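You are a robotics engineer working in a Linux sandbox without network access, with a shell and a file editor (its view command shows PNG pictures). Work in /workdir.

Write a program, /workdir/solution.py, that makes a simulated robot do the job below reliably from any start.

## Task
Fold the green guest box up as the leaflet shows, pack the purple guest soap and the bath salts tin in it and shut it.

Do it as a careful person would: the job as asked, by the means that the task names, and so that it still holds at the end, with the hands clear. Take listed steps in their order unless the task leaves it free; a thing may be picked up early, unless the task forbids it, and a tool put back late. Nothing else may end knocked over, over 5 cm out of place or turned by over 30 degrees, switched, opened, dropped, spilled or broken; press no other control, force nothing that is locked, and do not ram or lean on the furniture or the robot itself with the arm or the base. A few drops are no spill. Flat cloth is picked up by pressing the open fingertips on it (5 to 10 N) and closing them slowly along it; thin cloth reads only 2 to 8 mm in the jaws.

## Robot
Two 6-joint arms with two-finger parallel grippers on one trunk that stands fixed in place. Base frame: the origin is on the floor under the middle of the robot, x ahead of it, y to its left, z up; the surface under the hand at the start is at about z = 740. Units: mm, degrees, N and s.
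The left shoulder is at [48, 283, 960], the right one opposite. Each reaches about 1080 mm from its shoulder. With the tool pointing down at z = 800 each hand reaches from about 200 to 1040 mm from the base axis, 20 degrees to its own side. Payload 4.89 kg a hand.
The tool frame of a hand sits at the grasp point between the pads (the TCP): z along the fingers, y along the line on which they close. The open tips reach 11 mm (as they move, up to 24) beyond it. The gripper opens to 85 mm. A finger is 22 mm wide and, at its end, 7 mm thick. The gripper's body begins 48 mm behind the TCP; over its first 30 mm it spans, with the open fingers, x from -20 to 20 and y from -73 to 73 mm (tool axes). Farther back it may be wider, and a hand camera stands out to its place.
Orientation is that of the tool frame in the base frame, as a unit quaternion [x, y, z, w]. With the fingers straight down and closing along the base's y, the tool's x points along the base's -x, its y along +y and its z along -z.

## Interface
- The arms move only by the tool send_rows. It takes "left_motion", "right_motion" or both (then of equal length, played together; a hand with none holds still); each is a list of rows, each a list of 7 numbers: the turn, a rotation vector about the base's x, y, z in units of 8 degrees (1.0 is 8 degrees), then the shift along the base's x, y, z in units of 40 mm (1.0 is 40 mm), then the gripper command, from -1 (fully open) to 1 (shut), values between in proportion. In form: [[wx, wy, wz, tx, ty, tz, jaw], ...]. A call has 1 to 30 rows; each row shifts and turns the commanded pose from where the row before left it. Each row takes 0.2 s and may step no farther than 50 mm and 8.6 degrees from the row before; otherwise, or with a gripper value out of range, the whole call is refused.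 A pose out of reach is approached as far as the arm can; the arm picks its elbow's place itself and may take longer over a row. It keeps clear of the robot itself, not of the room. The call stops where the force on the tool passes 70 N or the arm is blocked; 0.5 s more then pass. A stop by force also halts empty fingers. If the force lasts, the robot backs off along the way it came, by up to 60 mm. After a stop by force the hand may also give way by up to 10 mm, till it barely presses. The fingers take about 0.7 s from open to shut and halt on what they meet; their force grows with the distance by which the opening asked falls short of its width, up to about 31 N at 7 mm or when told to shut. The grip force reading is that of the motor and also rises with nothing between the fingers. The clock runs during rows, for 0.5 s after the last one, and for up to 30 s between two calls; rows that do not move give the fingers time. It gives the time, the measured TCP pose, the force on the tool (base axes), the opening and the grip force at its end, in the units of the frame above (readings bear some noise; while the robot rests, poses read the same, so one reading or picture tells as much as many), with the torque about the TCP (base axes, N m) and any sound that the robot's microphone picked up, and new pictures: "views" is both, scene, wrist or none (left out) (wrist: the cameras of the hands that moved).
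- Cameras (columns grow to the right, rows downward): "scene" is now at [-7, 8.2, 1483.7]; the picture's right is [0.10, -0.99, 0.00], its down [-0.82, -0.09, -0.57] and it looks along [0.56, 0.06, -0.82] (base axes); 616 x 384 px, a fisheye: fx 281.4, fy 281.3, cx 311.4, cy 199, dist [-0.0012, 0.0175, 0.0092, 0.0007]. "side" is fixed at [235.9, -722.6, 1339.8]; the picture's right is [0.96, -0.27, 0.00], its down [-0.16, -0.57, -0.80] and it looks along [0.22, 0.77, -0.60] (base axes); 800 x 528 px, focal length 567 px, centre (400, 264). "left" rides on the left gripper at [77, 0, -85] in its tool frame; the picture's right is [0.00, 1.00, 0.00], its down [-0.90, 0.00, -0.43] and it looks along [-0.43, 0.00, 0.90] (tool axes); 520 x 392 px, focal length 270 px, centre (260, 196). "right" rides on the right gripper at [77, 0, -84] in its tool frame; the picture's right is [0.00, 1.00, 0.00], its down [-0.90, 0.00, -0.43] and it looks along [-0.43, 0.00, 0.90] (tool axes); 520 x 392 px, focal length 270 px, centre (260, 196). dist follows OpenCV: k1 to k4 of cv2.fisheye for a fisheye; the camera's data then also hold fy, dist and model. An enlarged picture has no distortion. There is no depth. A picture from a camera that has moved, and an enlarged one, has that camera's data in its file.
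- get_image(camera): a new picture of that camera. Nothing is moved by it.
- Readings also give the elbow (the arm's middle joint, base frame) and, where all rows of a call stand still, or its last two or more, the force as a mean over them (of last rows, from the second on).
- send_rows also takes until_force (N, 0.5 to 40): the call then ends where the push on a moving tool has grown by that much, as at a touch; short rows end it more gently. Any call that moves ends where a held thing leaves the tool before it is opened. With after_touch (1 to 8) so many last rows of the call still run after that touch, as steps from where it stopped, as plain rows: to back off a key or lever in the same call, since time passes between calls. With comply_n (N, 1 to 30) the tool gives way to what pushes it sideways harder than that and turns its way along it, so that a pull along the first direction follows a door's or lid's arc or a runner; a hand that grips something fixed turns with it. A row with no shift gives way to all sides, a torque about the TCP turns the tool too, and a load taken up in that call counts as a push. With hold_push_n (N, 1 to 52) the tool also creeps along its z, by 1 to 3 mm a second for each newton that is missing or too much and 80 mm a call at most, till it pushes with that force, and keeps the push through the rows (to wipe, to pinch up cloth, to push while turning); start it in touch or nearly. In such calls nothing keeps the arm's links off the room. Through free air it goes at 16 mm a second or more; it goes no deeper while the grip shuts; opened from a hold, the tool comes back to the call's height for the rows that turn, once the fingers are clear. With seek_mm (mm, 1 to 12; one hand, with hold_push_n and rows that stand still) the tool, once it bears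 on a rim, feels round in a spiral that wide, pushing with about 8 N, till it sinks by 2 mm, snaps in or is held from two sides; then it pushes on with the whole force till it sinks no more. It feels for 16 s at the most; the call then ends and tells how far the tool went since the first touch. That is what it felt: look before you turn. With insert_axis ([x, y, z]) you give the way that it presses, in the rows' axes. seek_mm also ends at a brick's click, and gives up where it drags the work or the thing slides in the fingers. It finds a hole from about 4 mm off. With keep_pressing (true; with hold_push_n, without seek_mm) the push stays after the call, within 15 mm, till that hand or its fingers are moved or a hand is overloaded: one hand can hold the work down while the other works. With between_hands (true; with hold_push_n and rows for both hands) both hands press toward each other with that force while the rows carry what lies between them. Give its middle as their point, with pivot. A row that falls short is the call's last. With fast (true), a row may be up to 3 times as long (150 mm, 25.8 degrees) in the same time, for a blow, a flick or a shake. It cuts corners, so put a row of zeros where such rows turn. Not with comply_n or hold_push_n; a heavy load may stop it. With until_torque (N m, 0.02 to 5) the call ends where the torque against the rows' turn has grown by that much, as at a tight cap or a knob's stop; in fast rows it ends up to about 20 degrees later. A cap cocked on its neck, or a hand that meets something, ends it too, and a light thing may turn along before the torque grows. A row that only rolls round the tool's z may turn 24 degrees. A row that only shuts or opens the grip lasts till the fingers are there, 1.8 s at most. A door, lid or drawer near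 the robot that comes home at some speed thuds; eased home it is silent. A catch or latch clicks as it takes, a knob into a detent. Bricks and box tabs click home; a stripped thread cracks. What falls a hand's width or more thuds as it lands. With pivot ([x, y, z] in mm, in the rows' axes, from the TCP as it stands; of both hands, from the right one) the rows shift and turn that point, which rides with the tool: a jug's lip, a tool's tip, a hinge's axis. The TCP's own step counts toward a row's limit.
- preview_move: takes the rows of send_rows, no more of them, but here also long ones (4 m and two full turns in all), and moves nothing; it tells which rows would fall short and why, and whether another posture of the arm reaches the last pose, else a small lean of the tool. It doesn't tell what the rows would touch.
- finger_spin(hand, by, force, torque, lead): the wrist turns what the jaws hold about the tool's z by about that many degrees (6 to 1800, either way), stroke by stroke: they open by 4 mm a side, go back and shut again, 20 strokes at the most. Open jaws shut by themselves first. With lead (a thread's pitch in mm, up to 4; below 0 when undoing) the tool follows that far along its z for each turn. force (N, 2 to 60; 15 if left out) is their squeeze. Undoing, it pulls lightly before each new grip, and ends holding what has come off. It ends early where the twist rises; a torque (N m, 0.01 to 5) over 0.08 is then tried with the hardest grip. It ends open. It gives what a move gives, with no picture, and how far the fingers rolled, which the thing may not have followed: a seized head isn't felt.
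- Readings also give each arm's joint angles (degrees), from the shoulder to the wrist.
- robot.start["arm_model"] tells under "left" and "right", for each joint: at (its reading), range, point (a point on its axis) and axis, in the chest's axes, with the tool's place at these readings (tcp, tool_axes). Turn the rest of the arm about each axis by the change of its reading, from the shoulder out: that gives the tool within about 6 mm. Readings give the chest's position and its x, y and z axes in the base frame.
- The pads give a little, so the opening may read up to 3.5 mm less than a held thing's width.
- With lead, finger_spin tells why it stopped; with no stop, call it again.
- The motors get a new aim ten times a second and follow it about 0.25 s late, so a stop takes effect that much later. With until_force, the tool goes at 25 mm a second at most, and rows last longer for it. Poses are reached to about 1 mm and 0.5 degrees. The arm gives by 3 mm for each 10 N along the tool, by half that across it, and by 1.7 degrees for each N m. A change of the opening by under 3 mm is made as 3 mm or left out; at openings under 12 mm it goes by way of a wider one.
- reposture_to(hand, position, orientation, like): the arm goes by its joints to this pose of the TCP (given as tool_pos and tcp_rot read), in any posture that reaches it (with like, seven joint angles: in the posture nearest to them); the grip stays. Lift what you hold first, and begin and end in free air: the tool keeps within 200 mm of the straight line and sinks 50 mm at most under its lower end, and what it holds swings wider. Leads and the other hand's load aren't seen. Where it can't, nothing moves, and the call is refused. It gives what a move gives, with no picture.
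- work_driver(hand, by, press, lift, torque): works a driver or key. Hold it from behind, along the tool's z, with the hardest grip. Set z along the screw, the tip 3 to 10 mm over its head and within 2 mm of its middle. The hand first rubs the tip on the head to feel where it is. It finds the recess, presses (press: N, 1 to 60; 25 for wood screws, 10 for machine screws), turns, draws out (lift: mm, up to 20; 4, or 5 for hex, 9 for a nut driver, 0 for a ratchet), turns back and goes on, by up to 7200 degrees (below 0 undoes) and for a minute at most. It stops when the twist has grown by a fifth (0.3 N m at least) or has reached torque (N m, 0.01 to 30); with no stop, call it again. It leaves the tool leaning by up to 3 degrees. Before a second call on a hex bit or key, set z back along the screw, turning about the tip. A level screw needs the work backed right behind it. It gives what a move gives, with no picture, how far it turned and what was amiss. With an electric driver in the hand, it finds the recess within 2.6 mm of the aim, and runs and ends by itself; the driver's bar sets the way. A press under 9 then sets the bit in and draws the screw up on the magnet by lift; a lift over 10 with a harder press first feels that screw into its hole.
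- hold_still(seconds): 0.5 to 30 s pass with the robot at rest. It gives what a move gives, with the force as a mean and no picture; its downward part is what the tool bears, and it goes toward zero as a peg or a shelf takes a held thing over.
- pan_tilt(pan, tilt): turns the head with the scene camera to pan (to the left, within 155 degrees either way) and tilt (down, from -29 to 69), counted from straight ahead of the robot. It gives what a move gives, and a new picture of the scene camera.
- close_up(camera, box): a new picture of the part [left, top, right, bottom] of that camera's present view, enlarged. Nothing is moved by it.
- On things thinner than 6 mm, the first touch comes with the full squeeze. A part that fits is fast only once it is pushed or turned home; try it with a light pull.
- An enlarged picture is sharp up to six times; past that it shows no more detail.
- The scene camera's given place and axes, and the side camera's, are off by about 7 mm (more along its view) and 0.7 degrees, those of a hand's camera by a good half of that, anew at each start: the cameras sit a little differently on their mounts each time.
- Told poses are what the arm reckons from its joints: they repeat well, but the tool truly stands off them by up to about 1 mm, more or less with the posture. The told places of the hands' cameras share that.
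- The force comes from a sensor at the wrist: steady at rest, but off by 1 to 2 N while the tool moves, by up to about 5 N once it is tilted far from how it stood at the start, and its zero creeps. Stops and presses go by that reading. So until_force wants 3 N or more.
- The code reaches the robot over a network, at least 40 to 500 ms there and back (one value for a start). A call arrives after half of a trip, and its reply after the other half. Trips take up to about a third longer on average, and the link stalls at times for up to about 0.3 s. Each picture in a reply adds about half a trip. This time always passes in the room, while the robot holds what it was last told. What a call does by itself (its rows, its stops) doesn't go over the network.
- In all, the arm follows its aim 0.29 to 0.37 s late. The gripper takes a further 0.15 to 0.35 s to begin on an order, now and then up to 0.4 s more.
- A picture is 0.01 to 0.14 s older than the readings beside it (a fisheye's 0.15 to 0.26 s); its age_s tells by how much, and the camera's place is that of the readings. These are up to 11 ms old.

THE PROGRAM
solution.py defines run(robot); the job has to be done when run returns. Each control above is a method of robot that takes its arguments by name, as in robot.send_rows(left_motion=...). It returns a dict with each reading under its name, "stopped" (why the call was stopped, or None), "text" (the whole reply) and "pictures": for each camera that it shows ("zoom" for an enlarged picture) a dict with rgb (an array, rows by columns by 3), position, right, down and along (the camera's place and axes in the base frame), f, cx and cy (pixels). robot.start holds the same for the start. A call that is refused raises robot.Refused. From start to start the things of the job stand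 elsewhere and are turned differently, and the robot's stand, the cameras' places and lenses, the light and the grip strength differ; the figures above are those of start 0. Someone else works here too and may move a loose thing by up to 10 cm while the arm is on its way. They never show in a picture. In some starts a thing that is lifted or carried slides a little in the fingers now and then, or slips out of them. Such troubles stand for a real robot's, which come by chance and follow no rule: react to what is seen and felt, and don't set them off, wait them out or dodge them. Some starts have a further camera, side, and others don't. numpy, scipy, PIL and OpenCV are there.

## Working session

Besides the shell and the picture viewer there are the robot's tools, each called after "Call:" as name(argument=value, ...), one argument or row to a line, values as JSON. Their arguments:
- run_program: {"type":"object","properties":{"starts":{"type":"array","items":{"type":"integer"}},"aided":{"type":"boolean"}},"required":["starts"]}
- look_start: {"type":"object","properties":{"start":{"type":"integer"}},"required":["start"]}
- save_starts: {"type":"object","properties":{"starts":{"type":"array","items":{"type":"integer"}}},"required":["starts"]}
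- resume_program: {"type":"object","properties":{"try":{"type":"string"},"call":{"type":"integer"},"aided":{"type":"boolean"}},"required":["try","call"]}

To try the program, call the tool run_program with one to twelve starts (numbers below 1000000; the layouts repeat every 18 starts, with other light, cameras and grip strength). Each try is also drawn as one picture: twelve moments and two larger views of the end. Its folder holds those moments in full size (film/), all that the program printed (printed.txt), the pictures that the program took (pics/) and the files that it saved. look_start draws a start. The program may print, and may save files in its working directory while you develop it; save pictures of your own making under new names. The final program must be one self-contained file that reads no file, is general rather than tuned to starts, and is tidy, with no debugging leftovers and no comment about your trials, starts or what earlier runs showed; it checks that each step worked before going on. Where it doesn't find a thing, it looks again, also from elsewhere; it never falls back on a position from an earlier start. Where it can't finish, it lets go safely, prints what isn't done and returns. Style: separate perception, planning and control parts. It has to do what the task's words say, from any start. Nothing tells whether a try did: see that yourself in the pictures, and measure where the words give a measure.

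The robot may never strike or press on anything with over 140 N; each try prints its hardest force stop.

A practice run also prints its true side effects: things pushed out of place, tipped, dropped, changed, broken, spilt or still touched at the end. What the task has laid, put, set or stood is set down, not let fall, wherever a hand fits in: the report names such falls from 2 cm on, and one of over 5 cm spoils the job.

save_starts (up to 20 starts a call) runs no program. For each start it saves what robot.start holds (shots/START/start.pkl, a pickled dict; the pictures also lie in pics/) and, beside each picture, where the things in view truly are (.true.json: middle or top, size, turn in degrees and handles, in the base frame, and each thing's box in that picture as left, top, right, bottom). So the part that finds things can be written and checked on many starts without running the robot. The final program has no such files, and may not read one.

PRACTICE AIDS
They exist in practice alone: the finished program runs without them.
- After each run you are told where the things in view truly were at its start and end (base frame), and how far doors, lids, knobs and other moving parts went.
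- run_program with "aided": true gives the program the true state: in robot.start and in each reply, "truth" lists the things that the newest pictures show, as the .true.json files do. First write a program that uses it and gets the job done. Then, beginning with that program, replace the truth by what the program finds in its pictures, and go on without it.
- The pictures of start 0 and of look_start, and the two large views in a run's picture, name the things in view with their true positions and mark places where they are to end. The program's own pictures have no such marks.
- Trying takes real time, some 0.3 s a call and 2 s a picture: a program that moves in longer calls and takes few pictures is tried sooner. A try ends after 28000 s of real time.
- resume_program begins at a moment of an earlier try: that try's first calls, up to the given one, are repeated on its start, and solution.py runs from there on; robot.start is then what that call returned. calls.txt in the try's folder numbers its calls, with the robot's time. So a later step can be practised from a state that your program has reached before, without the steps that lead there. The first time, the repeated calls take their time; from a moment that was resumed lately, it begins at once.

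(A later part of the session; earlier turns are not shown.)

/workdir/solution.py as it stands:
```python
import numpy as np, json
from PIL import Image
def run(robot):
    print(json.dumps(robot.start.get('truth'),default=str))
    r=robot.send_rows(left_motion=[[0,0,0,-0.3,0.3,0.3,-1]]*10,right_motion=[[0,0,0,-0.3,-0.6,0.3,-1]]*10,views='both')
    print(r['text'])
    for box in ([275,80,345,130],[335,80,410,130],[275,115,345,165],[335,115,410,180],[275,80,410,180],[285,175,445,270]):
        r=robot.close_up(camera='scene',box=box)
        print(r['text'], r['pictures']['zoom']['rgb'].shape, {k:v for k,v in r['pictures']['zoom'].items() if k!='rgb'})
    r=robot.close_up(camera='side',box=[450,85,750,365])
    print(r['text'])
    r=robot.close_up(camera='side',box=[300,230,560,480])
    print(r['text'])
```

Call:
run_program(
  starts=[0],
  aided=true,
)

```text
start 0: the program ran to its end; ended at 4 s after 9 calls; force stops 0; side effects: none; picture: runs/002_start0/film.png
truly, at the start (base frame, mm): green guest box middle [439.0, -79.0, 741.0], turned 179.0 degrees; purple guest soap middle [494.0, 216.0, 754.0], turned 87.0 degrees; green guest box inside top [439.0, -81.0, 742.0], turned 179.0 degrees; bath salts tin middle [398.0, 226.0, 754.0], turned 76.0 degrees; green guest box left back ear middle [545.0, -170.0, 741.0], turned to 0.0 degrees (shut 90.0, open 0.0); red soap tray middle [446.0, 221.0, 745.0], turned 84.0 degrees; guest box leaflet middle [719.0, -43.0, 873.0], turned -77.0 degrees; green guest box left side middle [547.0, -82.0, 741.0], turned to -0.0 degrees (shut 90.0, open 0.0); green guest box back wall middle [437.0, -169.0, 741.0], turned to -0.0 degrees (shut 90.0, open 0.0); green guest box left lid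 wing middle [533.0, -260.0, 741.0], turned to 0.0 degrees (shut 90.0, open 0.0); green guest box lid middle [435.0, -254.0, 741.0], turned to -0.0 degrees (shut 90.0, open 0.0); green guest box left front ear middle [549.0, 7.0, 741.0], turned to -0.0 degrees (shut 90.0, open 0.0); green guest box inner wall middle [443.0, 68.0, 741.0], turned to -0.0 degrees (shut 90.0, open 0.0); green guest box front wall middle [442.0, 10.0, 741.0], turned to -0.0 degrees (shut 90.0, open 0.0); green guest box lid flap middle [433.0, -335.0, 741.0], turned to -0.0 degrees (shut 90.0, open 0.0); green guest box right back ear middle [330.0, -165.0, 741.0], turned to 0.0 degrees (shut 90.0, open 0.0)
truly, at the end (base frame, mm): green guest box middle [439.0, -79.0, 741.0], turned 179.0 degrees; purple guest soap middle [494.0, 216.0, 754.0], turned 87.0 degrees; green guest box inside top [439.0, -81.0, 742.0], turned 179.0 degrees; bath salts tin middle [398.0, 226.0, 754.0], turned 76.0 degrees; green guest box lid flap middle [433.0, -335.0, 741.0], turned to -0.0 degrees (shut 90.0, open 0.0); red soap tray middle [446.0, 221.0, 745.0], turned 84.0 degrees; green guest box lid middle [435.0, -254.0, 741.0], turned to -0.0 degrees (shut 90.0, open 0.0); green guest box right lid wing middle [337.0, -255.0, 741.0], turned to 0.0 degrees (shut 90.0, open 0.0); green guest box left lid wing middle [533.0, -260.0, 741.0], turned to 0.0 degrees (shut 90.0, open 0.0)
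truly, parts that move: green guest box left back ear turns from 90 (shut) to 0 (open) degrees: 0 at the start, 0 to 0 on the way, 0 at the end; green guest box left side turns from 90 (shut) to 0 (open) degrees: -0 at the start, -0 to -0 on the way, -0 at the end; green guest box back wall turns from 90 (shut) to 0 (open) degrees: -0 at the start, -0 to -0 on the way, -0 at the end; green guest box left lid wing turns from 90 (shut) to 0 (open) degrees: 0 at the start, 0 to 0 on the way, 0 at the end; green guest box lid turns from 90 (shut) to 0 (open) degrees: -0 at the start, -0 to -0 on the way, -0 at the end; green guest box left front ear turns from 90 (shut) to 0 (open) degrees: -0 at the start, -0 to -0 on the way, -0 at the end; green guest box inner wall turns from 90 (shut) to 0 (open) degrees: -0 at the start, -0 to -0 on the way, -0 at the end; green guest box front wall turns from 90 (shut) to 0 (open) degrees: -0 at the start, -0 to -0 on the way, -0 at the end
8, 0.0, 107.4, 88.7, 89.9, -11.7]
left_elbow: [-73.2, 385.1, 1361.9]
right_tool_pos: [417.7, -398.4, 1144.9]
right_tcp_rot: [0.0, 1.0, 0.002, 0.001]
right_contact_force: [0.3, -0.2, -0.7]
right_torque: [0.02, 0.03, 0.0]
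right_gripper_width: 85.2
right_gripper_force: 0.1
right_joint angles: [-18.6, -22.0, 0.0, 107.2, 85.3, 89.8, -18.6]
right_elbow: [-88.2, -363.0, 1353.9]
left joints allow a turn about the tool's z of: [160.0, -180.0]
right joints allow a turn about the tool's z of: [190.0, -150.0]
chest position: [0.2, 0.1, 960.0]
chest axes: [[1.0, 0.0, -0.0002], [0.0, 1.0, 0.0], [0.0002, 0.0, 1.0]]
head pan, tilt: [6.0, 55.4]
8.17 times; it has an f, cx and cy of its own (616, 616, 3) {'position': array([  -7. ,    8.2, 1483.7]), 'right': array([ 0.104 , -0.9946,  0.    ]), 'down': array([-0.8192, -0.0856, -0.5671]), 'along': array([ 0.564 ,  0.059 , -0.8237]), 'f': 2297.9, 'cx': 320.1, 'cy': 1115.3, 'age_s': 0.204}
7.21 times; it has an f, cx and cy of its own (616, 616, 3) {'position': array([  -7.1,    8.2, 1483.7]), 'right': array([ 0.104 , -0.9946,  0.    ]), 'down': array([-0.8191, -0.0857, -0.5672]), 'along': array([ 0.5641,  0.059 , -0.8236]), 'f': 2027.6, 'cx': -174.1, 'cy': 1039.3, 'age_s': 0.196}
8.17 times; it has an f, cx and cy of its own (616, 616, 3) {'position': array([  -7. ,    8.2, 1483.7]), 'right': array([ 0.104 , -0.9946,  0.    ]), 'down': array([-0.8192, -0.0856, -0.5671]), 'along': array([ 0.564 ,  0.059 , -0.8236]), 'f': 2297.9, 'cx': 319.6, 'cy': 803.2, 'age_s': 0.176}
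7.47 times; it has an f, cx and cy of its own (616, 616, 3) {'position': array([  -7. ,    8.2, 1483.7]), 'right': array([ 0.104 , -0.9946,  0.    ]), 'down': array([-0.8192, -0.0856, -0.5671]), 'along': array([ 0.5641,  0.059 , -0.8236]), 'f': 2101.8, 'cx': -176.7, 'cy': 716.8, 'age_s': 0.202}
4.15 times; it has an f, cx and cy of its own (616, 616, 3) {'position': array([  -7. ,    8.2, 1483.7]), 'right': array([ 0.104 , -0.9946,  0.    ]), 'down': array([-0.8192, -0.0857, -0.5671]), 'along': array([ 0.5641,  0.059 , -0.8236]), 'f': 1166.5, 'cx': 161.4, 'cy': 621.8, 'age_s': 0.195}
3.52 times; it has an f, cx and cy of its own (616, 616, 3) {'position': array([  -7. ,    8.2, 1483.7]), 'right': array([ 0.104 , -0.9946,  0.    ]), 'down': array([-0.8192, -0.0856, -0.5671]), 'along': array([ 0.5641,  0.059 , -0.8236]), 'f': 991.2, 'cx': 95.0, 'cy': 215.3, 'age_s': 0.198}
1.89 times; it has an f, cx and cy of its own
2.11 times; it has an f, cx and cy of its own
```

```bash
cd /workdir; ls -R runs; head -c 6000 runs/002_start0/printed.txt; cat runs/002_start0/calls.txt
```

```text
runs:
002_start0

runs/002_start0:
calls.txt
film
film.png
pics
printed.txt
solution.py

runs/002_start0/film:
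00_0s.png
01_0s.png
02_0s.png
03_3s.png
04_3s.png
05_3s.png
06_3s.png
07_3s.png
08_3s.png
09_4s.png
10_4s.png
11_4s.png

runs/002_start0/pics:
000_left.json
000_left.png
000_right.json
000_right.png
000_scene.json
000_scene.png
000_side.json
000_side.png
001_left.json
001_left.png
001_right.json
001_right.png
001_scene.json
001_scene.png
002_zoom.json
002_zoom.png
003_zoom.json
003_zoom.png
004_zoom.json
004_zoom.png
005_zoom.json
005_zoom.png
006_zoom.json
006_zoom.png
007_zoom.json
007_zoom.png
008_zoom.json
008_zoom.png
009_zoom.json
009_zoom.png
[{"name": "green guest box", "centre": [439.0, -79.0, 741.0], "size": [162.0, 124.0, 2.0], "yaw": 179.0, "tilt": 0, "foot_top_z": [740.0, 742.0]}, {"name": "purple guest soap", "centre": [494.0, 216.0, 754.0], "size": [72.0, 46.0, 18.0], "yaw": 87.0, "tilt": 0, "foot_top_z": [745.0, 763.0]}, {"name": "green guest box inside", "top": [439.0, -81.0, 742.0], "size": [136.0, 91.0], "yaw": 179.0}, {"name": "bath salts tin", "centre": [398.0, 226.0, 754.0], "size": [50.0, 50.0, 19.0], "yaw": 76.0, "tilt": 0, "foot_top_z": [745.0, 764.0]}, {"name": "green guest box left back ear", "centre": [545.0, -170.0, 741.0], "handles": [[533.0, -192.0, 741.0]], "moves": "turns", "axis": [-1.0, 0.02, 0.0], "pivot": [546.0, -142.0, 741.0], "now": 0.0, "shut_open": [90.0, 0.0]}, {"name": "red soap tray", "centre": [446.0, 221.0, 745.0], "size": [115.0, 210.0, 11.0], "yaw": 84.0, "tilt": 0, "foot_top_z": [740.0, 751.0]}, {"name": "guest box leaflet", "centre": [719.0, -43.0, 873.0], "size": [420.0, 193.0, 265.0], "yaw": -77.0, "tilt": 0, "foot_top_z": [740.0, 1005.0]}, {"name": "green guest box left side", "centre": [547.0, -82.0, 741.0], "moves": "turns", "axis": [-0.02, -1.0, 0.0], "pivot": [520.0, -81.0, 741.0], "now": -0.0, "shut_open": [90.0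, 0.0]}, {"name": "green guest box back wall", "centre": [437.0, -169.0, 741.0], "moves": "turns", "axis": [-1.0, 0.02, 0.0], "pivot": [438.0, -141.0, 741.0], "now": -0.0, "shut_open": [90.0, 0.0]}, {"name": "green guest box left lid wing", "centre": [533.0, -260.0, 741.0], "handles": [[551.0, -274.0, 741.0]], "moves": "turns", "axis": [-0.02, -1.0, 0.0], "pivot": [513.0, -256.0, 741.0], "now": 0.0, "shut_open": [90.0, 0.0]}, {"name": "green guest box lid", "centre": [435.0, -254.0, 741.0], "moves": "turns", "axis": [-1.0, 0.02, 0.0], "pivot": [437.0, -195.0, 741.0], "now": -0.0, "shut_open": [90.0, 0.0]}, {"name": "green guest box left front ear", "centre": [549.0, 7.0, 741.0], "handles": [[539.0, 30.0, 741.0]], "moves": "turns", "axis": [1.0, -0.02, 0.0], "pivot": [549.0, -22.0, 741.0], "now": -0.0, "shut_open": [90.0, 0.0]}, {"name": "green guest box inner wall", "centre": [443.0, 68.0, 741.0], "handles": [[443.0, 87.0, 741.0]], "moves": "turns", "axis": [1.0, -0.02, 0.0], "pivot": [442.0, 41.0, 741.0], "now": -0.0, "shut_open": [90.0, 0.0]}, {"name": "green guest box front wall", "centre": [442.0, 10.0, 741.0], "moves": "turns", "axis": [1.0, -0.02, 0.0], "pivot": [441.0, -17.0, 741.0], "now": -0.0, "shut_open": [90.0, 0.0]}, {"name": "green guest box lid flap", "centre": [433.0, -335.0, 741.0], "handles": [[433.0, -351.0, 741.0]], "moves": "turns", "axis": [-1.0, 0.02, 0.0], "pivot": [434.0, -312.0, 741.0], "now": -0.0, "shut_open": [90.0, 0.0]}, {"name": "green guest box right back ear", "centre": [330.0, -165.0, 741.0], "handles": [[333.0, -188.0, 741.0]], "moves": "turns", "axis": [-1.0, 0.02, 0.0], "pivot": [329.0, -136.0, 741.0], "now": 0.0, "shut_open": [90.0, 0.0]}]
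clock: 2.7
left_tool_pos: [435.4, 360.3, 1129.9]
left_tcp_rot: [0.0, 1.0, -0.001, 0.001]
left_contact_force: [-0.2, 0.1, 0.5]
left_torque: [-0.03, -0.01, 0.01]
left_gripper_width: 85.2
left_gripper_force: 0.1
left_joint angles: [-11.7, -18.8, 0.0, 107.4, 88.7, 89.9, -11.7]
left_elbow: [-73.2, 385.1, 1361.9]
right_tool_pos: [417.7, -398.4, 1144.9]
right_tcp_rot: [0.0, 1.0, 0.002, 0.001]
right_contact_force: [0.3, -0.2, -0.7]
right_torque: [0.02, 0.03, 0.0]
right_gripper_width: 85.2
right_gripper_force: 0.1
right_joint angles: [-18.6, -22.0, 0.0, 107.2, 85.3, 89.8, -18.6]
right_elbow: [-88.2, -363.0, 1353.9]
left joints allow a turn about the tool's z of: [160.0, -180.0]
right joints allow a turn about the tool's z of: [190.0, -150.0]
chest position: [0.2, 0.1, 960.0]
chest axes: [[1.0, 0.0, -0.0002], [0.0, 1.0, 0.0], [0.0002, 0.0, 1.0]]
head pan, tilt: [6.0, 55.4]
8.17 times; it has an f, cx and cy of its own (616, 616, 3) {'position': array([  -7. ,    8.2, 1483.7]), 'right': array([ 0.104 , -0.9946,  0.    ]), 'down': array([-0.8192, -0.0856, -0.5671]), 'along': array([ 0.564 ,  0.059 , -0.8237]), 'f': 2297.9, 'cx': 320.1, 'cy': 1115.3, 'age_s': 0.204}
7.21 times; it has an f, cx and cy of its own (616, 616, 3) {'position': array([  -7.1,    8.2, 1483.7]), 'right': array([ 0.104 , -0.9946,  0.    ]), 'down': array([-0.8191, -0.0857, -0.5672]), 'along': array([ 0.5641,  0.059 , -0.8236]), 'f': 2027.6, 'cx': -174.1, 'cy': 1039.3, 'age_s': 0.196}
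8.17 times; it has an f, cx and cy of its own (616, 616, 3) {'position': array([  -7. ,    8.2, 1483.7]), 'right': array([ 0.104 , -0.9946,  0.    ]), 'down': array([-0.8192, -0.0856, -0.5671]), 'along': array([ 0.564 ,  0.059 , -0.8236]), 'f': 2297.9, 'cx': 319.6, 'cy': 803.2, 'age_s': 0.176}
7.47 times; it has an f, cx and cy of its own (616, 616, 3) {'position': array([  -7. ,    8.2, 1483.7]), 'right': array([ 0.104 , -0.9946,  0.    ]), 'down': array([-0.8192, -0.0856, -0.5671]), 'along': array([ 0.5641,  0.059 , -0.8236]), 'f': 2101.8, 'cx': -176.7, 'cy': 716.8, 'age_s': 0.202}
4.15 times; it has an f, cx and cy of its own (616, 616, 3) {'position': array([  -7. ,    8.2, 1483.7]), 'right': array([ 0.104 , -0.9946,  0.    ]), 'down': array([-0.8192, -0.0857, -0.5671]), 'along': array([ 0.5641,  0.059 , -0.8236]), 'f': 1166.5, 'cx': 161.4, 'cy': 621.8, 'age_s': 0.195}
3.52 times; it has an f, cx and cy of its own (616, 616, 3) {'position': array([  -7. ,    8.2, 1483.7]), 'right': array([ 0.104 , -0.9946,  0.    ]), 'down': array([-0.8192, -0.0856, -0.5671]), 'along': array([ 0.5641,  0.059 , -0.8236]), 'f': 991.2, 'cx': 95.0, 'cy': 215.3, 'age_s': 0.198}
1.89 times; it has an f, cx and cy of its own
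2.11 times; it has an f, cx and cy of its own
1 2.7 s send_rows
2 3.0 s close_up
3 3.1 s close_up
4 3.3 s close_up
5 3.5 s close_up
6 3.6 s close_up
7 3.8 s close_up
8 4.0 s close_up
9 4.1 s close_up
```

```bash
cd /workdir; cat > dev/mont.py <<'E'
import sys
from PIL import Image
# usage: mont.py out cols scale files...
out=sys.argv[1]; cols=int(sys.argv[2]); sc=float(sys.argv[3]); fs=sys.argv[4:]
ims=[Image.open(f).convert('RGB') for f in fs]
ims=[i.resize((int(i.width*sc),int(i.height*sc)),Image.LANCZOS) for i in ims]
w=max(i.width for i in ims); h=max(i.height for i in ims)
rows=(len(ims)+cols-1)//cols
W=Image.new('RGB',(w*cols,h*rows))
for k,i in enumerate(ims): W.paste(i,(w*(k%cols),h*(k//cols)))
W.save(out)
E
python3 dev/mont.py dev/a.png 2 1.3 runs/002_start0/pics/00[2-5]_zoom.png; python3 dev/mont.py dev/b.png 2 1 runs/002_start0/pics/00[6-9]_zoom.png
```

```text
(no output)
```

View /workdir/dev/a.png

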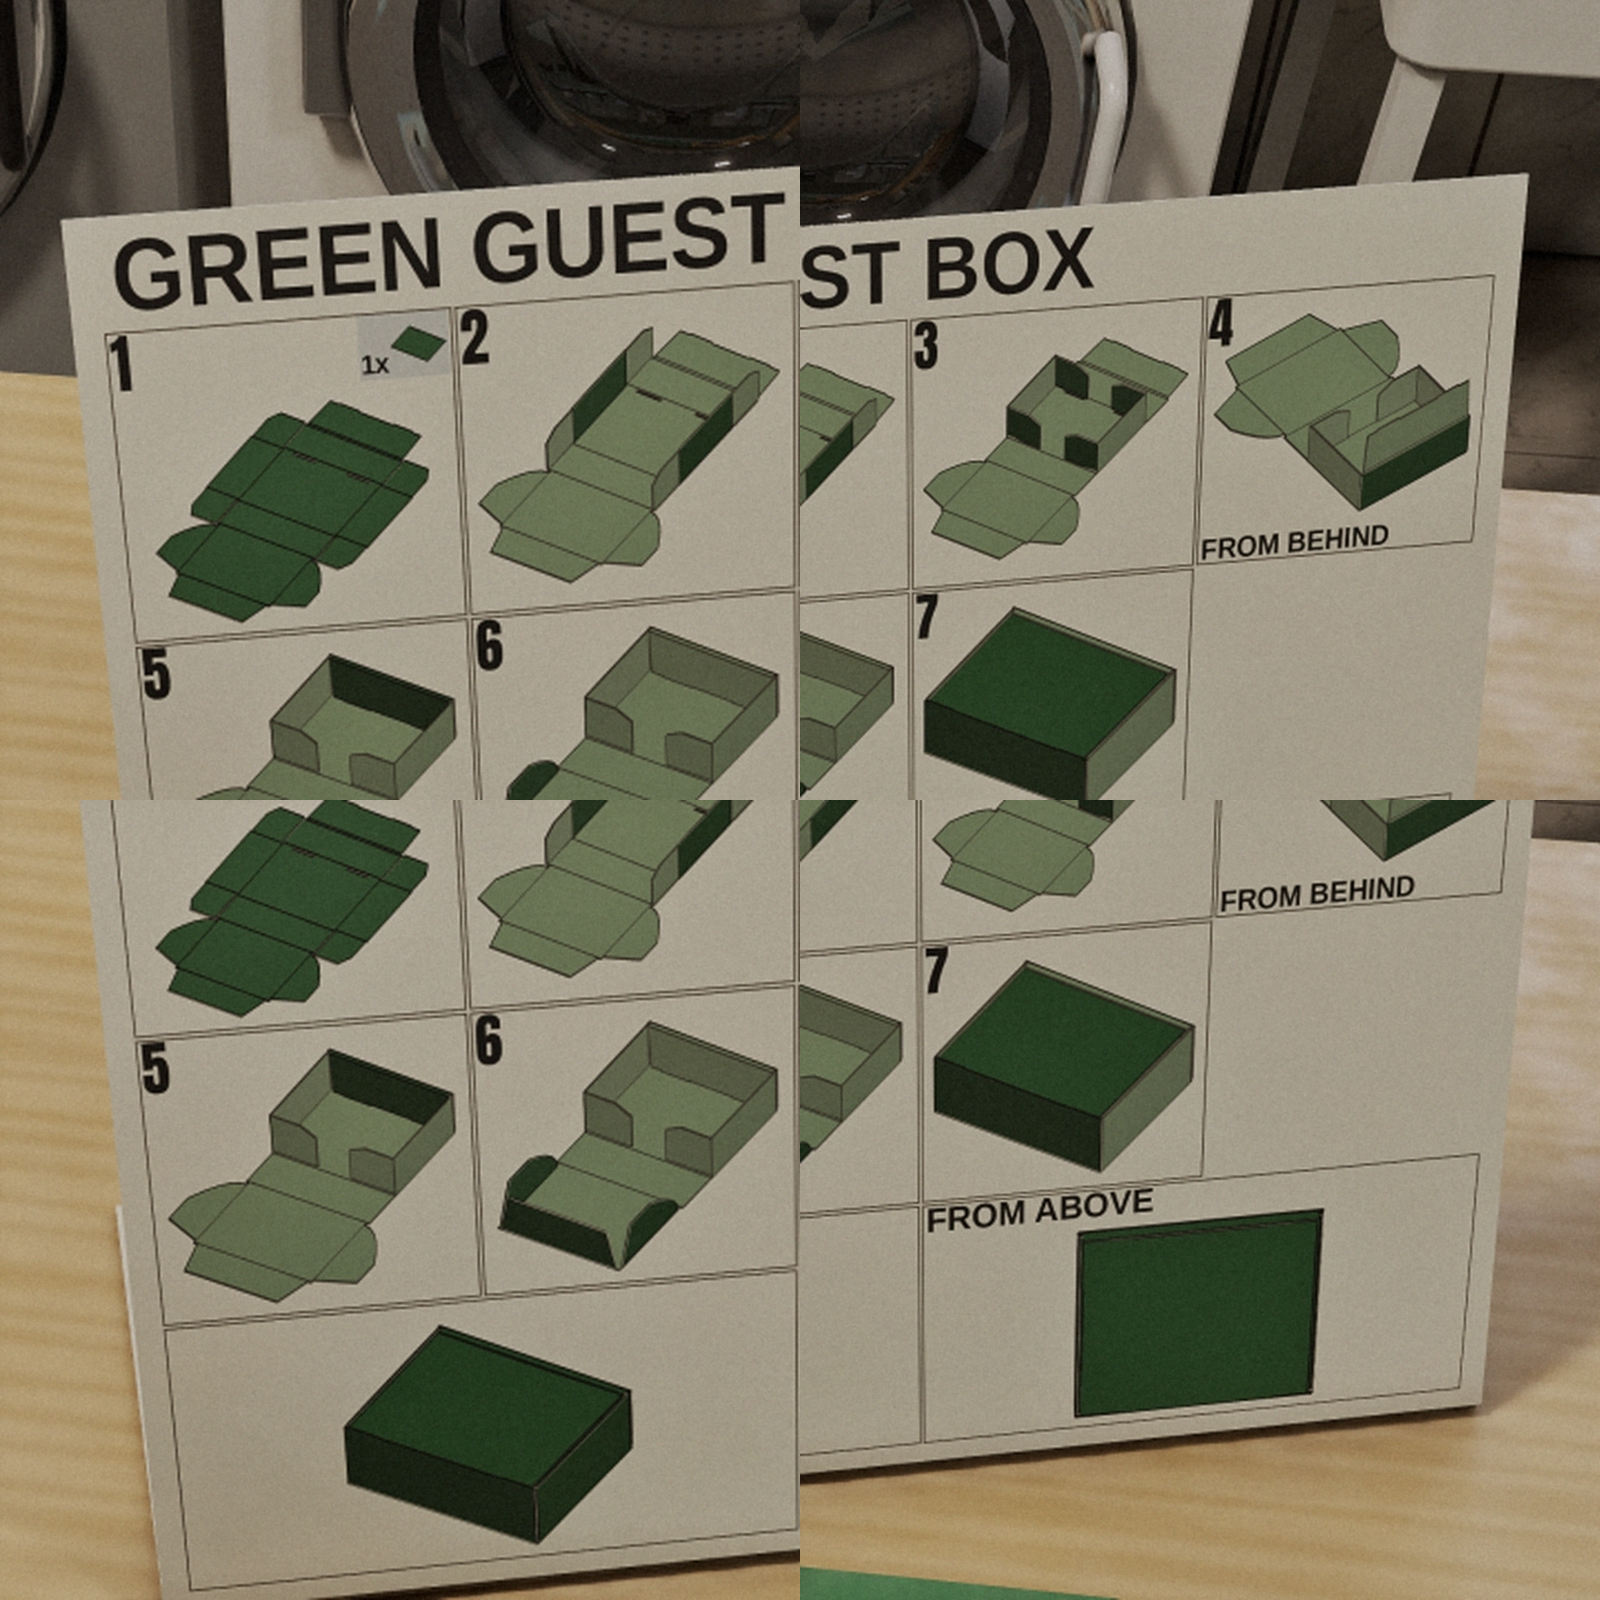

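View /workdir/dev/b.png

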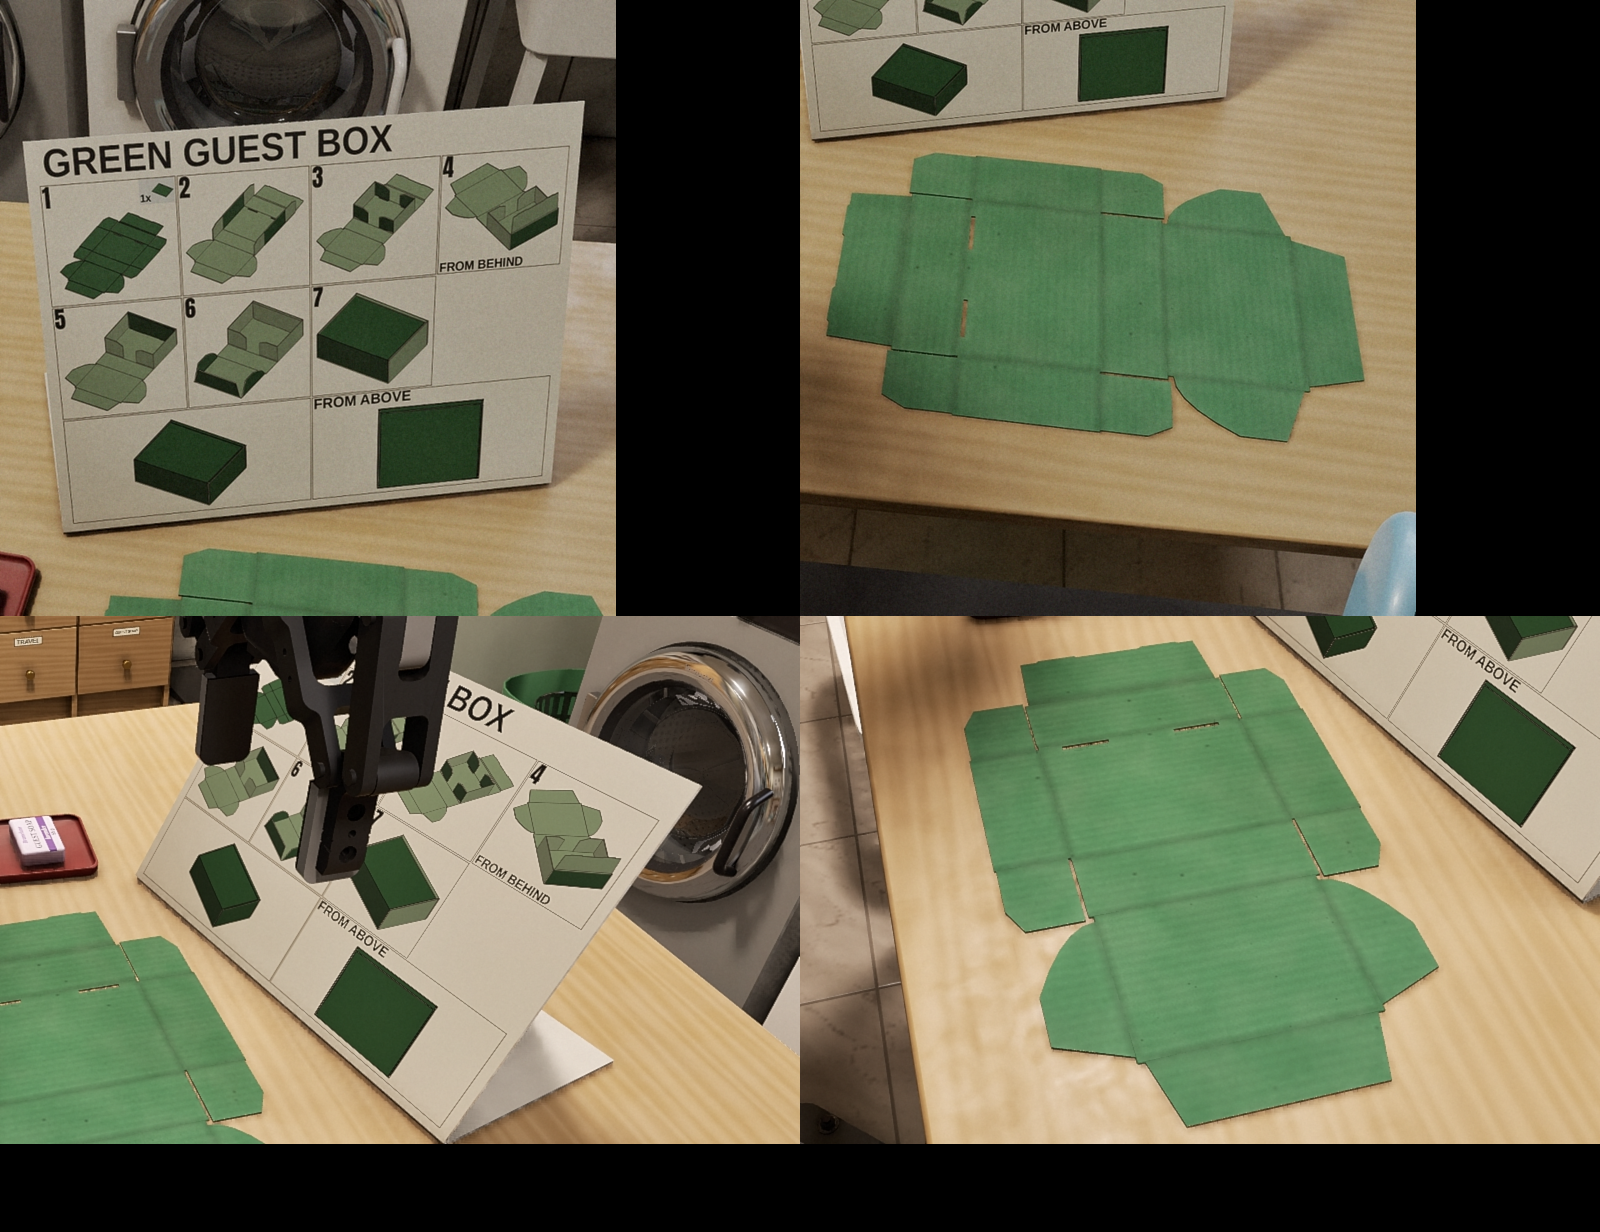

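```bash
cd /workdir; cat > dev/geo.py <<'E'
import json,glob,numpy as np, collections
acc=collections.defaultdict(list)
S=[]
for s in range(18):
    th={}
    for f in glob.glob(f'shots/{s}/pics/*.true.json'):
        for t in json.load(open(f))['things']: th[t['name']]=t
    S.append(th)
poses=[(np.array(th['green guest box']['centre'][:2]),np.radians(th['green guest box']['yaw']-180)) for th in S]
for it in range(5):
    acc=collections.defaultdict(list)
    for th,(c,a) in zip(S,poses):
        R=np.array([[np.cos(a),-np.sin(a)],[np.sin(a),np.cos(a)]])
        for n,t in th.items():
            if not n.startswith('green'): continue
            for k in ('centre','pivot','top'):
                if k in t: acc[n,k].append(R.T@(np.array(t[k][:2])-c))
            if 'handles' in t: acc[n,'h'].append(R.T@(np.array(t['handles'][0][:2])-c))
            if 'axis' in t: acc[n,'ax'].append(R.T@(np.array(t['axis'][:2])))
    M={k:np.mean(v,0) for k,v in acc.items()}
    new=[]
    for th in S:
        P=[];Q=[]
        for n,t in th.items():
            for k in ('centre','pivot'):
                if (n,k) in M and k in t: P.append(M[n,k]);Q.append(t[k][:2])
        P=np.array(P);Q=np.array(Q);p=P-P.mean(0);q=Q-Q.mean(0)
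        a=np.arctan2((p[:,0]*q[:,1]-p[:,1]*q[:,0]).sum(),(p*q).sum())
        R=np.array([[np.cos(a),-np.sin(a)],[np.sin(a),np.cos(a)]])
        new.append((Q.mean(0)-R@P.mean(0),a))
    poses=new
for k in sorted(acc): print(k,len(acc[k]),np.round(np.mean(acc[k],0),2),np.round(np.std(acc[k],0),2))
print({n:t.get('shut_open') for th in S for n,t in th.items()})
json.dump([[*c,np.degrees(a)] for c,a in poses],open('dev/poses.json','w'))
print(np.round([[*c,np.degrees(a)] for c,a in poses],2))
E
python3 dev/geo.py; pip list 2>/dev/null
```

```text
('green guest box', 'centre') 18 [0.01 0.01] [0.3  0.34]
('green guest box back wall', 'ax') 17 [-1. -0.] [0. 0.]
('green guest box back wall', 'centre') 17 [-8.000e-02 -8.926e+01] [0.26 0.31]
('green guest box back wall', 'pivot') 17 [ 5.000e-02 -6.208e+01] [0.26 0.3 ]
('green guest box front wall', 'ax') 14 [1. 0.] [0. 0.]
('green guest box front wall', 'centre') 14 [ 0.15 89.25] [0.27 0.26]
('green guest box front wall', 'pivot') 14 [2.000e-02 6.194e+01] [0.24 0.29]
('green guest box inner wall', 'ax') 11 [1. 0.] [0. 0.]
('green guest box inner wall', 'centre') 11 [  0.21 147.62] [0.15 0.23]
('green guest box inner wall', 'h') 11 [  0.   166.38] [0.31 0.3 ]
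('green guest box inner wall', 'pivot') 11 [-9.0000e-02  1.2074e+02] [0.17 0.3 ]
('green guest box inside', 'top') 18 [ 0.06 -1.34] [0.3  0.24]
('green guest box left back ear', 'ax') 18 [-1. -0.] [0. 0.]
('green guest box left back ear', 'centre') 18 [107.7  -88.53] [0.31 0.28]
('green guest box left back ear', 'h') 18 [  96.62 -110.77] [0.23 0.32]
('green guest box left back ear', 'pivot') 18 [108.61 -59.71] [0.28 0.23]
('green guest box left front ear', 'ax') 18 [1. 0.] [0. 0.]
('green guest box left front ear', 'centre') 18 [107.87  89.04] [0.2  0.24]
('green guest box left front ear', 'h') 18 [ 96.91 111.6 ] [0.26 0.27]
('green guest box left front ear', 'pivot') 18 [108.55  59.58] [0.32 0.28]
('green guest box left lid wing', 'ax') 18 [ 0. -1.] [0. 0.]
('green guest box left lid wing', 'centre') 18 [  97.79 -177.96] [0.2  0.31]
('green guest box left lid wing', 'h') 18 [ 116.4  -191.57] [0.32 0.3 ]
('green guest box left lid wing', 'pivot') 18 [  77.42 -175.18] [0.25 0.26]
('green guest box left side', 'ax') 18 [ 0. -1.] [0. 0.]
('green guest box left side', 'centre') 18 [ 1.0821e+02 -6.0000e-02] [0.32 0.24]
('green guest box left side', 'pivot') 18 [ 8.104e+01 -6.000e-02] [0.27 0.23]
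('green guest box lid', 'ax') 16 [-1. -0.] [0. 0.]
('green guest box lid', 'centre') 16 [-4.0000e-02 -1.7469e+02] [0.28 0.25]
('green guest box lid', 'pivot') 16 [-5.0000e-02 -1.1612e+02] [0.26 0.22]
('green guest box lid flap', 'ax') 13 [-1. -0.] [0. 0.]
('green guest box lid flap', 'centre') 13 [-1.7000e-01 -2.5611e+02] [0.28 0.19]
('green guest box lid flap', 'h') 13 [-5.0000e-02 -2.7202e+02] [0.33 0.22]
('green guest box lid flap', 'pivot') 13 [  -0.   -232.94] [0.16 0.27]
('green guest box right back ear', 'ax') 6 [-1.  0.] [0. 0.]
('green guest box right back ear', 'centre') 6 [-107.69  -88.46] [0.31 0.32]
('green guest box right back ear', 'h') 6 [-103.6  -110.91] [0.2  0.35]
('green guest box right back ear', 'pivot') 6 [-108.77  -59.66] [0.21 0.19]
('green guest box right front ear', 'ax') 1 [ 1. -0.] [0. 0.]
('green guest box right front ear', 'centre') 1 [-107.96   88.9 ] [0. 0.]
('green guest box right front ear', 'h') 1 [-103.54  111.27] [0. 0.]
('green guest box right front ear', 'pivot') 1 [-108.79   59.38] [0. 0.]
('green guest box right lid wing', 'ax') 4 [0. 1.] [0. 0.]
('green guest box right lid wing', 'centre') 4 [ -97.76 -177.76] [0.26 0.15]
('green guest box right lid wing', 'h') 4 [-116.59 -191.37] [0.28 0.27]
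('green guest box right lid wing', 'pivot') 4 [ -77.44 -175.01] [0.17 0.31]
('green guest box right side', 'ax') 6 [-0.  1.] [0. 0.]
('green guest box right side', 'centre') 6 [-1.0808e+02  4.0000e-02] [0.25 0.34]
('green guest box right side', 'pivot') 6 [-80.79  -0.13] [0.2  0.26]
('green guest box wall top', 'ax') 12 [1. 0.] [0. 0.]
('green guest box wall top', 'centre') 12 [ -0.13 118.53] [0.22 0.25]
('green guest box wall top', 'pivot') 12 [6.0000e-02 1.1603e+02] [0.29 0.3 ]
{'green guest box': None, 'purple guest soap': None, 'green guest box inside': None, 'bath salts tin': None, 'green guest box left back ear': [90.0, 0.0], 'red soap tray': None, 'guest box leaflet': None, 'green guest box left side': [90.0, 0.0], 'green guest box back wall': [90.0, 0.0], 'green guest box left lid wing': [90.0, 0.0], 'green guest box lid': [90.0, 0.0], 'green guest box left front ear': [90.0, 0.0], 'green guest box inner wall': [90.0, 0.0], 'green guest box front wall': [90.0, 0.0], 'green guest box lid flap': [90.0, 0.0], 'green guest box right back ear': [90.0, 0.0], 'green guest box wall top': [90.0, 0.0], 'green guest box right side': [90.0, 0.0], 'green guest box right lid wing': [90.0, 0.0], 'green guest box right front ear': [90.0, 0.0]}
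[[ 4.3930e+02 -7.9240e+01 -1.3500e+00]
 [ 3.9170e+02 -1.2951e+02  3.0500e+00]
 [ 3.4333e+02 -2.8500e+01 -5.9800e+00]
 [ 3.9371e+02 -1.1551e+02  2.6880e+01]
 [ 4.0751e+02 -1.9445e+02 -2.7000e+01]
 [ 4.0002e+02 -1.8645e+02  6.6400e+00]
 [ 3.6208e+02 -2.1916e+02  1.9120e+01]
 [ 4.3987e+02 -9.8700e+01  1.2600e+00]
 [ 3.8780e+02 -2.1007e+02 -8.8900e+00]
 [ 4.0088e+02 -2.4380e+01  8.1200e+00]
 [ 3.6500e+02 -2.8410e+01 -1.4860e+01]
 [ 4.2953e+02 -2.8920e+01 -2.6690e+01]
 [ 3.4556e+02 -1.5061e+02 -4.5100e+00]
 [ 4.0135e+02 -2.3070e+02 -6.9500e+00]
 [ 3.9142e+02 -3.1880e+01 -1.2900e+00]
 [ 4.0007e+02 -2.9930e+01  4.0000e-02]
 [ 3.4339e+02 -2.1201e+02  1.7140e+01]
 [ 4.1254e+02 -1.8703e+02  1.3760e+01]]
```

```bash
cd /workdir
cat > dev/lib.py <<'E'
import json
import numpy as np
from scipy.spatial.transform import Rotation as Rot
np.set_printoptions(precision=1, suppress=True, linewidth=200)
A = lambda *a: np.array(a, float)
def unit(v):
    v = np.asarray(v, float); return v / np.linalg.norm(v)
def ori(z, y):
    z = unit(z); y = unit(np.asarray(y, float) - z * np.dot(y, z))
    return Rot.from_matrix(np.column_stack([np.cross(y, z), y, z]))
def rx(a): return Rot.from_euler('x', a, degrees=True)
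def ry(a): return Rot.from_euler('y', a, degrees=True)
def rz(a): return Rot.from_euler('z', a, degrees=True)
DOWN = Rot.from_quat([0, 1, 0, 0])
def jaw(w): return float(np.clip(1 - 2 * w / 85.0, -1, 1))
class Bot:
    def __init__(s, robot):
        s.r = robot; s.last = robot.start; s.truth = {}
        s.p = {h: A(*robot.start[h + '_tool_pos']) for h in ('left', 'right')}
        s.R = {h: Rot.from_quat(robot.start[h + '_tcp_rot']) for h in ('left', 'right')}
        s.w = {h: (lambda w: 0 if w < 2 else min(w, 85))(robot.start[h + '_gripper_width']) for h in ('left', 'right')}
        s.note(robot.start); s.n = 0
    def note(s, r):
        s.seen = {t['name'].replace('green guest box ', ''): t for t in r.get('truth') or []}
        s.truth.update(s.seen)
    def sync(s, h):
        s.p[h] = A(*s.last[h + '_tool_pos']); s.R[h] = Rot.from_quat(s.last[h + '_tcp_rot'])
    def pos(s, h): return A(*s.last[h + '_tool_pos'])
    def force(s, h): return A(*s.last[h + '_contact_force'])
    def rows(s, paths, step=30, turn=7):
        """paths: {hand: [(p,R,w),...]} same length"""
        n = max(len(v) for v in paths.values())
        cur = {h: (s.p[h], s.R[h], s.w[h]) for h in paths}
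        out = {h: [] for h in paths}
        for i in range(n):
            nxt = {}
            for h, v in paths.items():
                p, R, w = (list(v[min(i, len(v) - 1)]) + [None, None])[:3]
                nxt[h] = (cur[h][0] if p is None else np.asarray(p, float), cur[h][1] if R is None else R, cur[h][2] if w is None else w)
            k = 1
            for h in paths:
                k = max(k, int(np.ceil(np.linalg.norm(nxt[h][0] - cur[h][0]) / step - 1e-6)), int(np.ceil(np.degrees((nxt[h][1] * cur[h][1].inv()).magnitude()) / turn - 1e-6)))
            for h in paths:
                d = (nxt[h][0] - cur[h][0]) / k / 40; rv = np.degrees((nxt[h][1] * cur[h][1].inv()).as_rotvec()) / k / 8
                out[h] += [[*map(float, rv), *map(float, d), jaw(nxt[h][2])]] * k
            cur = nxt
        return out, cur
    def go(s, left=None, right=None, step=30, turn=7, views=None, tag='', **kw):
        paths = {h: v for h, v in (('left', left), ('right', right)) if v}
        out, cur = s.rows(paths, step, turn)
        n = len(next(iter(out.values())))
        stopped = None
        for i in range(0, n, 30):
            a = {h + '_motion': v[i:i + 30] for h, v in out.items()}
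            if views and i + 30 >= n: a['views'] = views
            s.last = s.r.send_rows(**a, **kw); s.n += 1
            stopped = s.last['stopped']
            if stopped: break
        s.note(s.last)
        for h in paths: s.p[h], s.R[h], s.w[h] = cur[h]
        msg = f"#{s.n} {tag} t={s.last['clock']}"
        for h in ('left', 'right'):
            er = np.degrees((Rot.from_quat(s.last[h + '_tcp_rot']) * s.R[h].inv()).magnitude())
            msg += f" | {h[0].upper()} {s.pos(h)} e{s.pos(h) - s.p[h]} {er:.1f}d F{s.force(h)} w{s.last[h + '_gripper_width']}"
        if stopped or 'hold_push_n' in kw:
            for h in paths: s.sync(h)
        extra = [l for l in s.last['text'].split('\n') if not l.startswith(('clock', 'left', 'right', 'chest', 'head'))]
        print(msg, stopped or '', *extra)
        return s.last
    def pic(s, cam):
        r = s.r.get_image(camera=cam); s.n += 1; s.note(r); return r['pictures'][cam]
    def zoom(s, cam, point, size):
        c = s.r.start['pictures'].get(cam) or s.cams[cam]
        d = np.asarray(point) - c['position']; x, y, z = d @ c['right'], d @ c['down'], d @ c['along']
        if cam == 'scene':
            r = np.hypot(x, y); th = np.arctan2(r, z); u, v = c['cx'] + c['f'] * th * x / r, c['cy'] + c['f'] * th * y / r
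        else:
            u, v = c['cx'] + c['f'] * x / z, c['cy'] + c['f'] * y / z
        h = size / 2 * c['f'] / np.linalg.norm(d); k = 1.0 if cam == 'scene' else 0.66
        r = s.r.close_up(camera=cam, box=[int(u - h), int(v - h * k), int(u + h), int(v + h * k)]); s.n += 1; s.note(r)
        return r['pictures']['zoom']
    def angles(s, tag=''):
        print(f'#{s.n}', tag, 'ANG', {n: t['now'] for n, t in s.seen.items() if 'now' in t}, [(t['centre'], t['yaw'], t['tilt']) for n, t in s.seen.items() if n == 'green guest box'])
class Frame:
    def __init__(s, x, y, yaw, z=740.0):
        s.o = A(x, y, z); s.R = rz(yaw)
    def __call__(s, u, v, z): return s.o + s.R.apply([u, v, z])
    def inv(s, p): return s.R.inv().apply(np.asarray(p) - s.o)
E
cat > dev/mk.sh <<'E'
#!/bin/sh
cd /workdir; cat dev/lib.py "$@" > solution.py; python3 -m py_compile solution.py
E
chmod +x dev/mk.sh
cat > dev/e1.py <<'E'
def run(robot):
    b=Bot(robot); B=Frame(439.3,-79.24,-1.35)
    # top-down wrist pictures
    look=B.R*DOWN*ry(25.5)
    b.go(left=[(A(450,330,1000),)],right=[(B(-40,0,170),look)],views='wrist')
    b.go(right=[(B(-40,-170,170),look)],views='wrist')
    b.go(right=[(A(400,-450,830),DOWN,85)])
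    b.go(right=[(A(400,-450,770),)])
    b.go(right=[(A(400,-450,735),)],until_force=4,step=2,tag='touch open')
    b.go(right=[(None,)]*3,tag='rest')
    b.zoom('side',A(400,-450,800),260)
    b.go(right=[(b.p['right']+A(0,0,-3),)],tag='-3')
    b.go(right=[(None,)]*3,tag='rest')
    b.go(right=[(b.p['right']+A(0,0,30),None,40)]+[(None,)]*4,tag='up')
    b.go(right=[(A(400,-450,735),)],until_force=4,step=2,tag='touch 40')
    b.go(right=[(None,)]*3,tag='rest')
    b.go(right=[(b.p['right']+A(0,0,20),None,0)]+[(None,)]*4,tag='up')
    b.go(right=[(A(400,-450,735),)],until_force=4,step=2,tag='touch 0')
    b.go(right=[(None,)]*3,tag='rest')
    b.zoom('side',A(400,-450,800),260)
    for i in range(3):
        b.go(right=[(b.p['right']+A(0,0,-1),)]+[(None,)]*3,tag='-1')
    b.go(right=[(b.p['right']+A(0,0,3),)]+[(None,)]*3,tag='+3')
    b.go(right=[(b.p['right']+A(0,0,10),rz(-105)*DOWN)]+[(None,)]*3,tag='turn')
    b.zoom('side',A(400,-450,830),400)
    b.go(right=[(None,None,85)]*6,tag='open')
    b.zoom('side',A(400,-450,830),400)
    print(b.last['text'])
E
dev/mk.sh dev/e1.py
```

```text
(no output)
```

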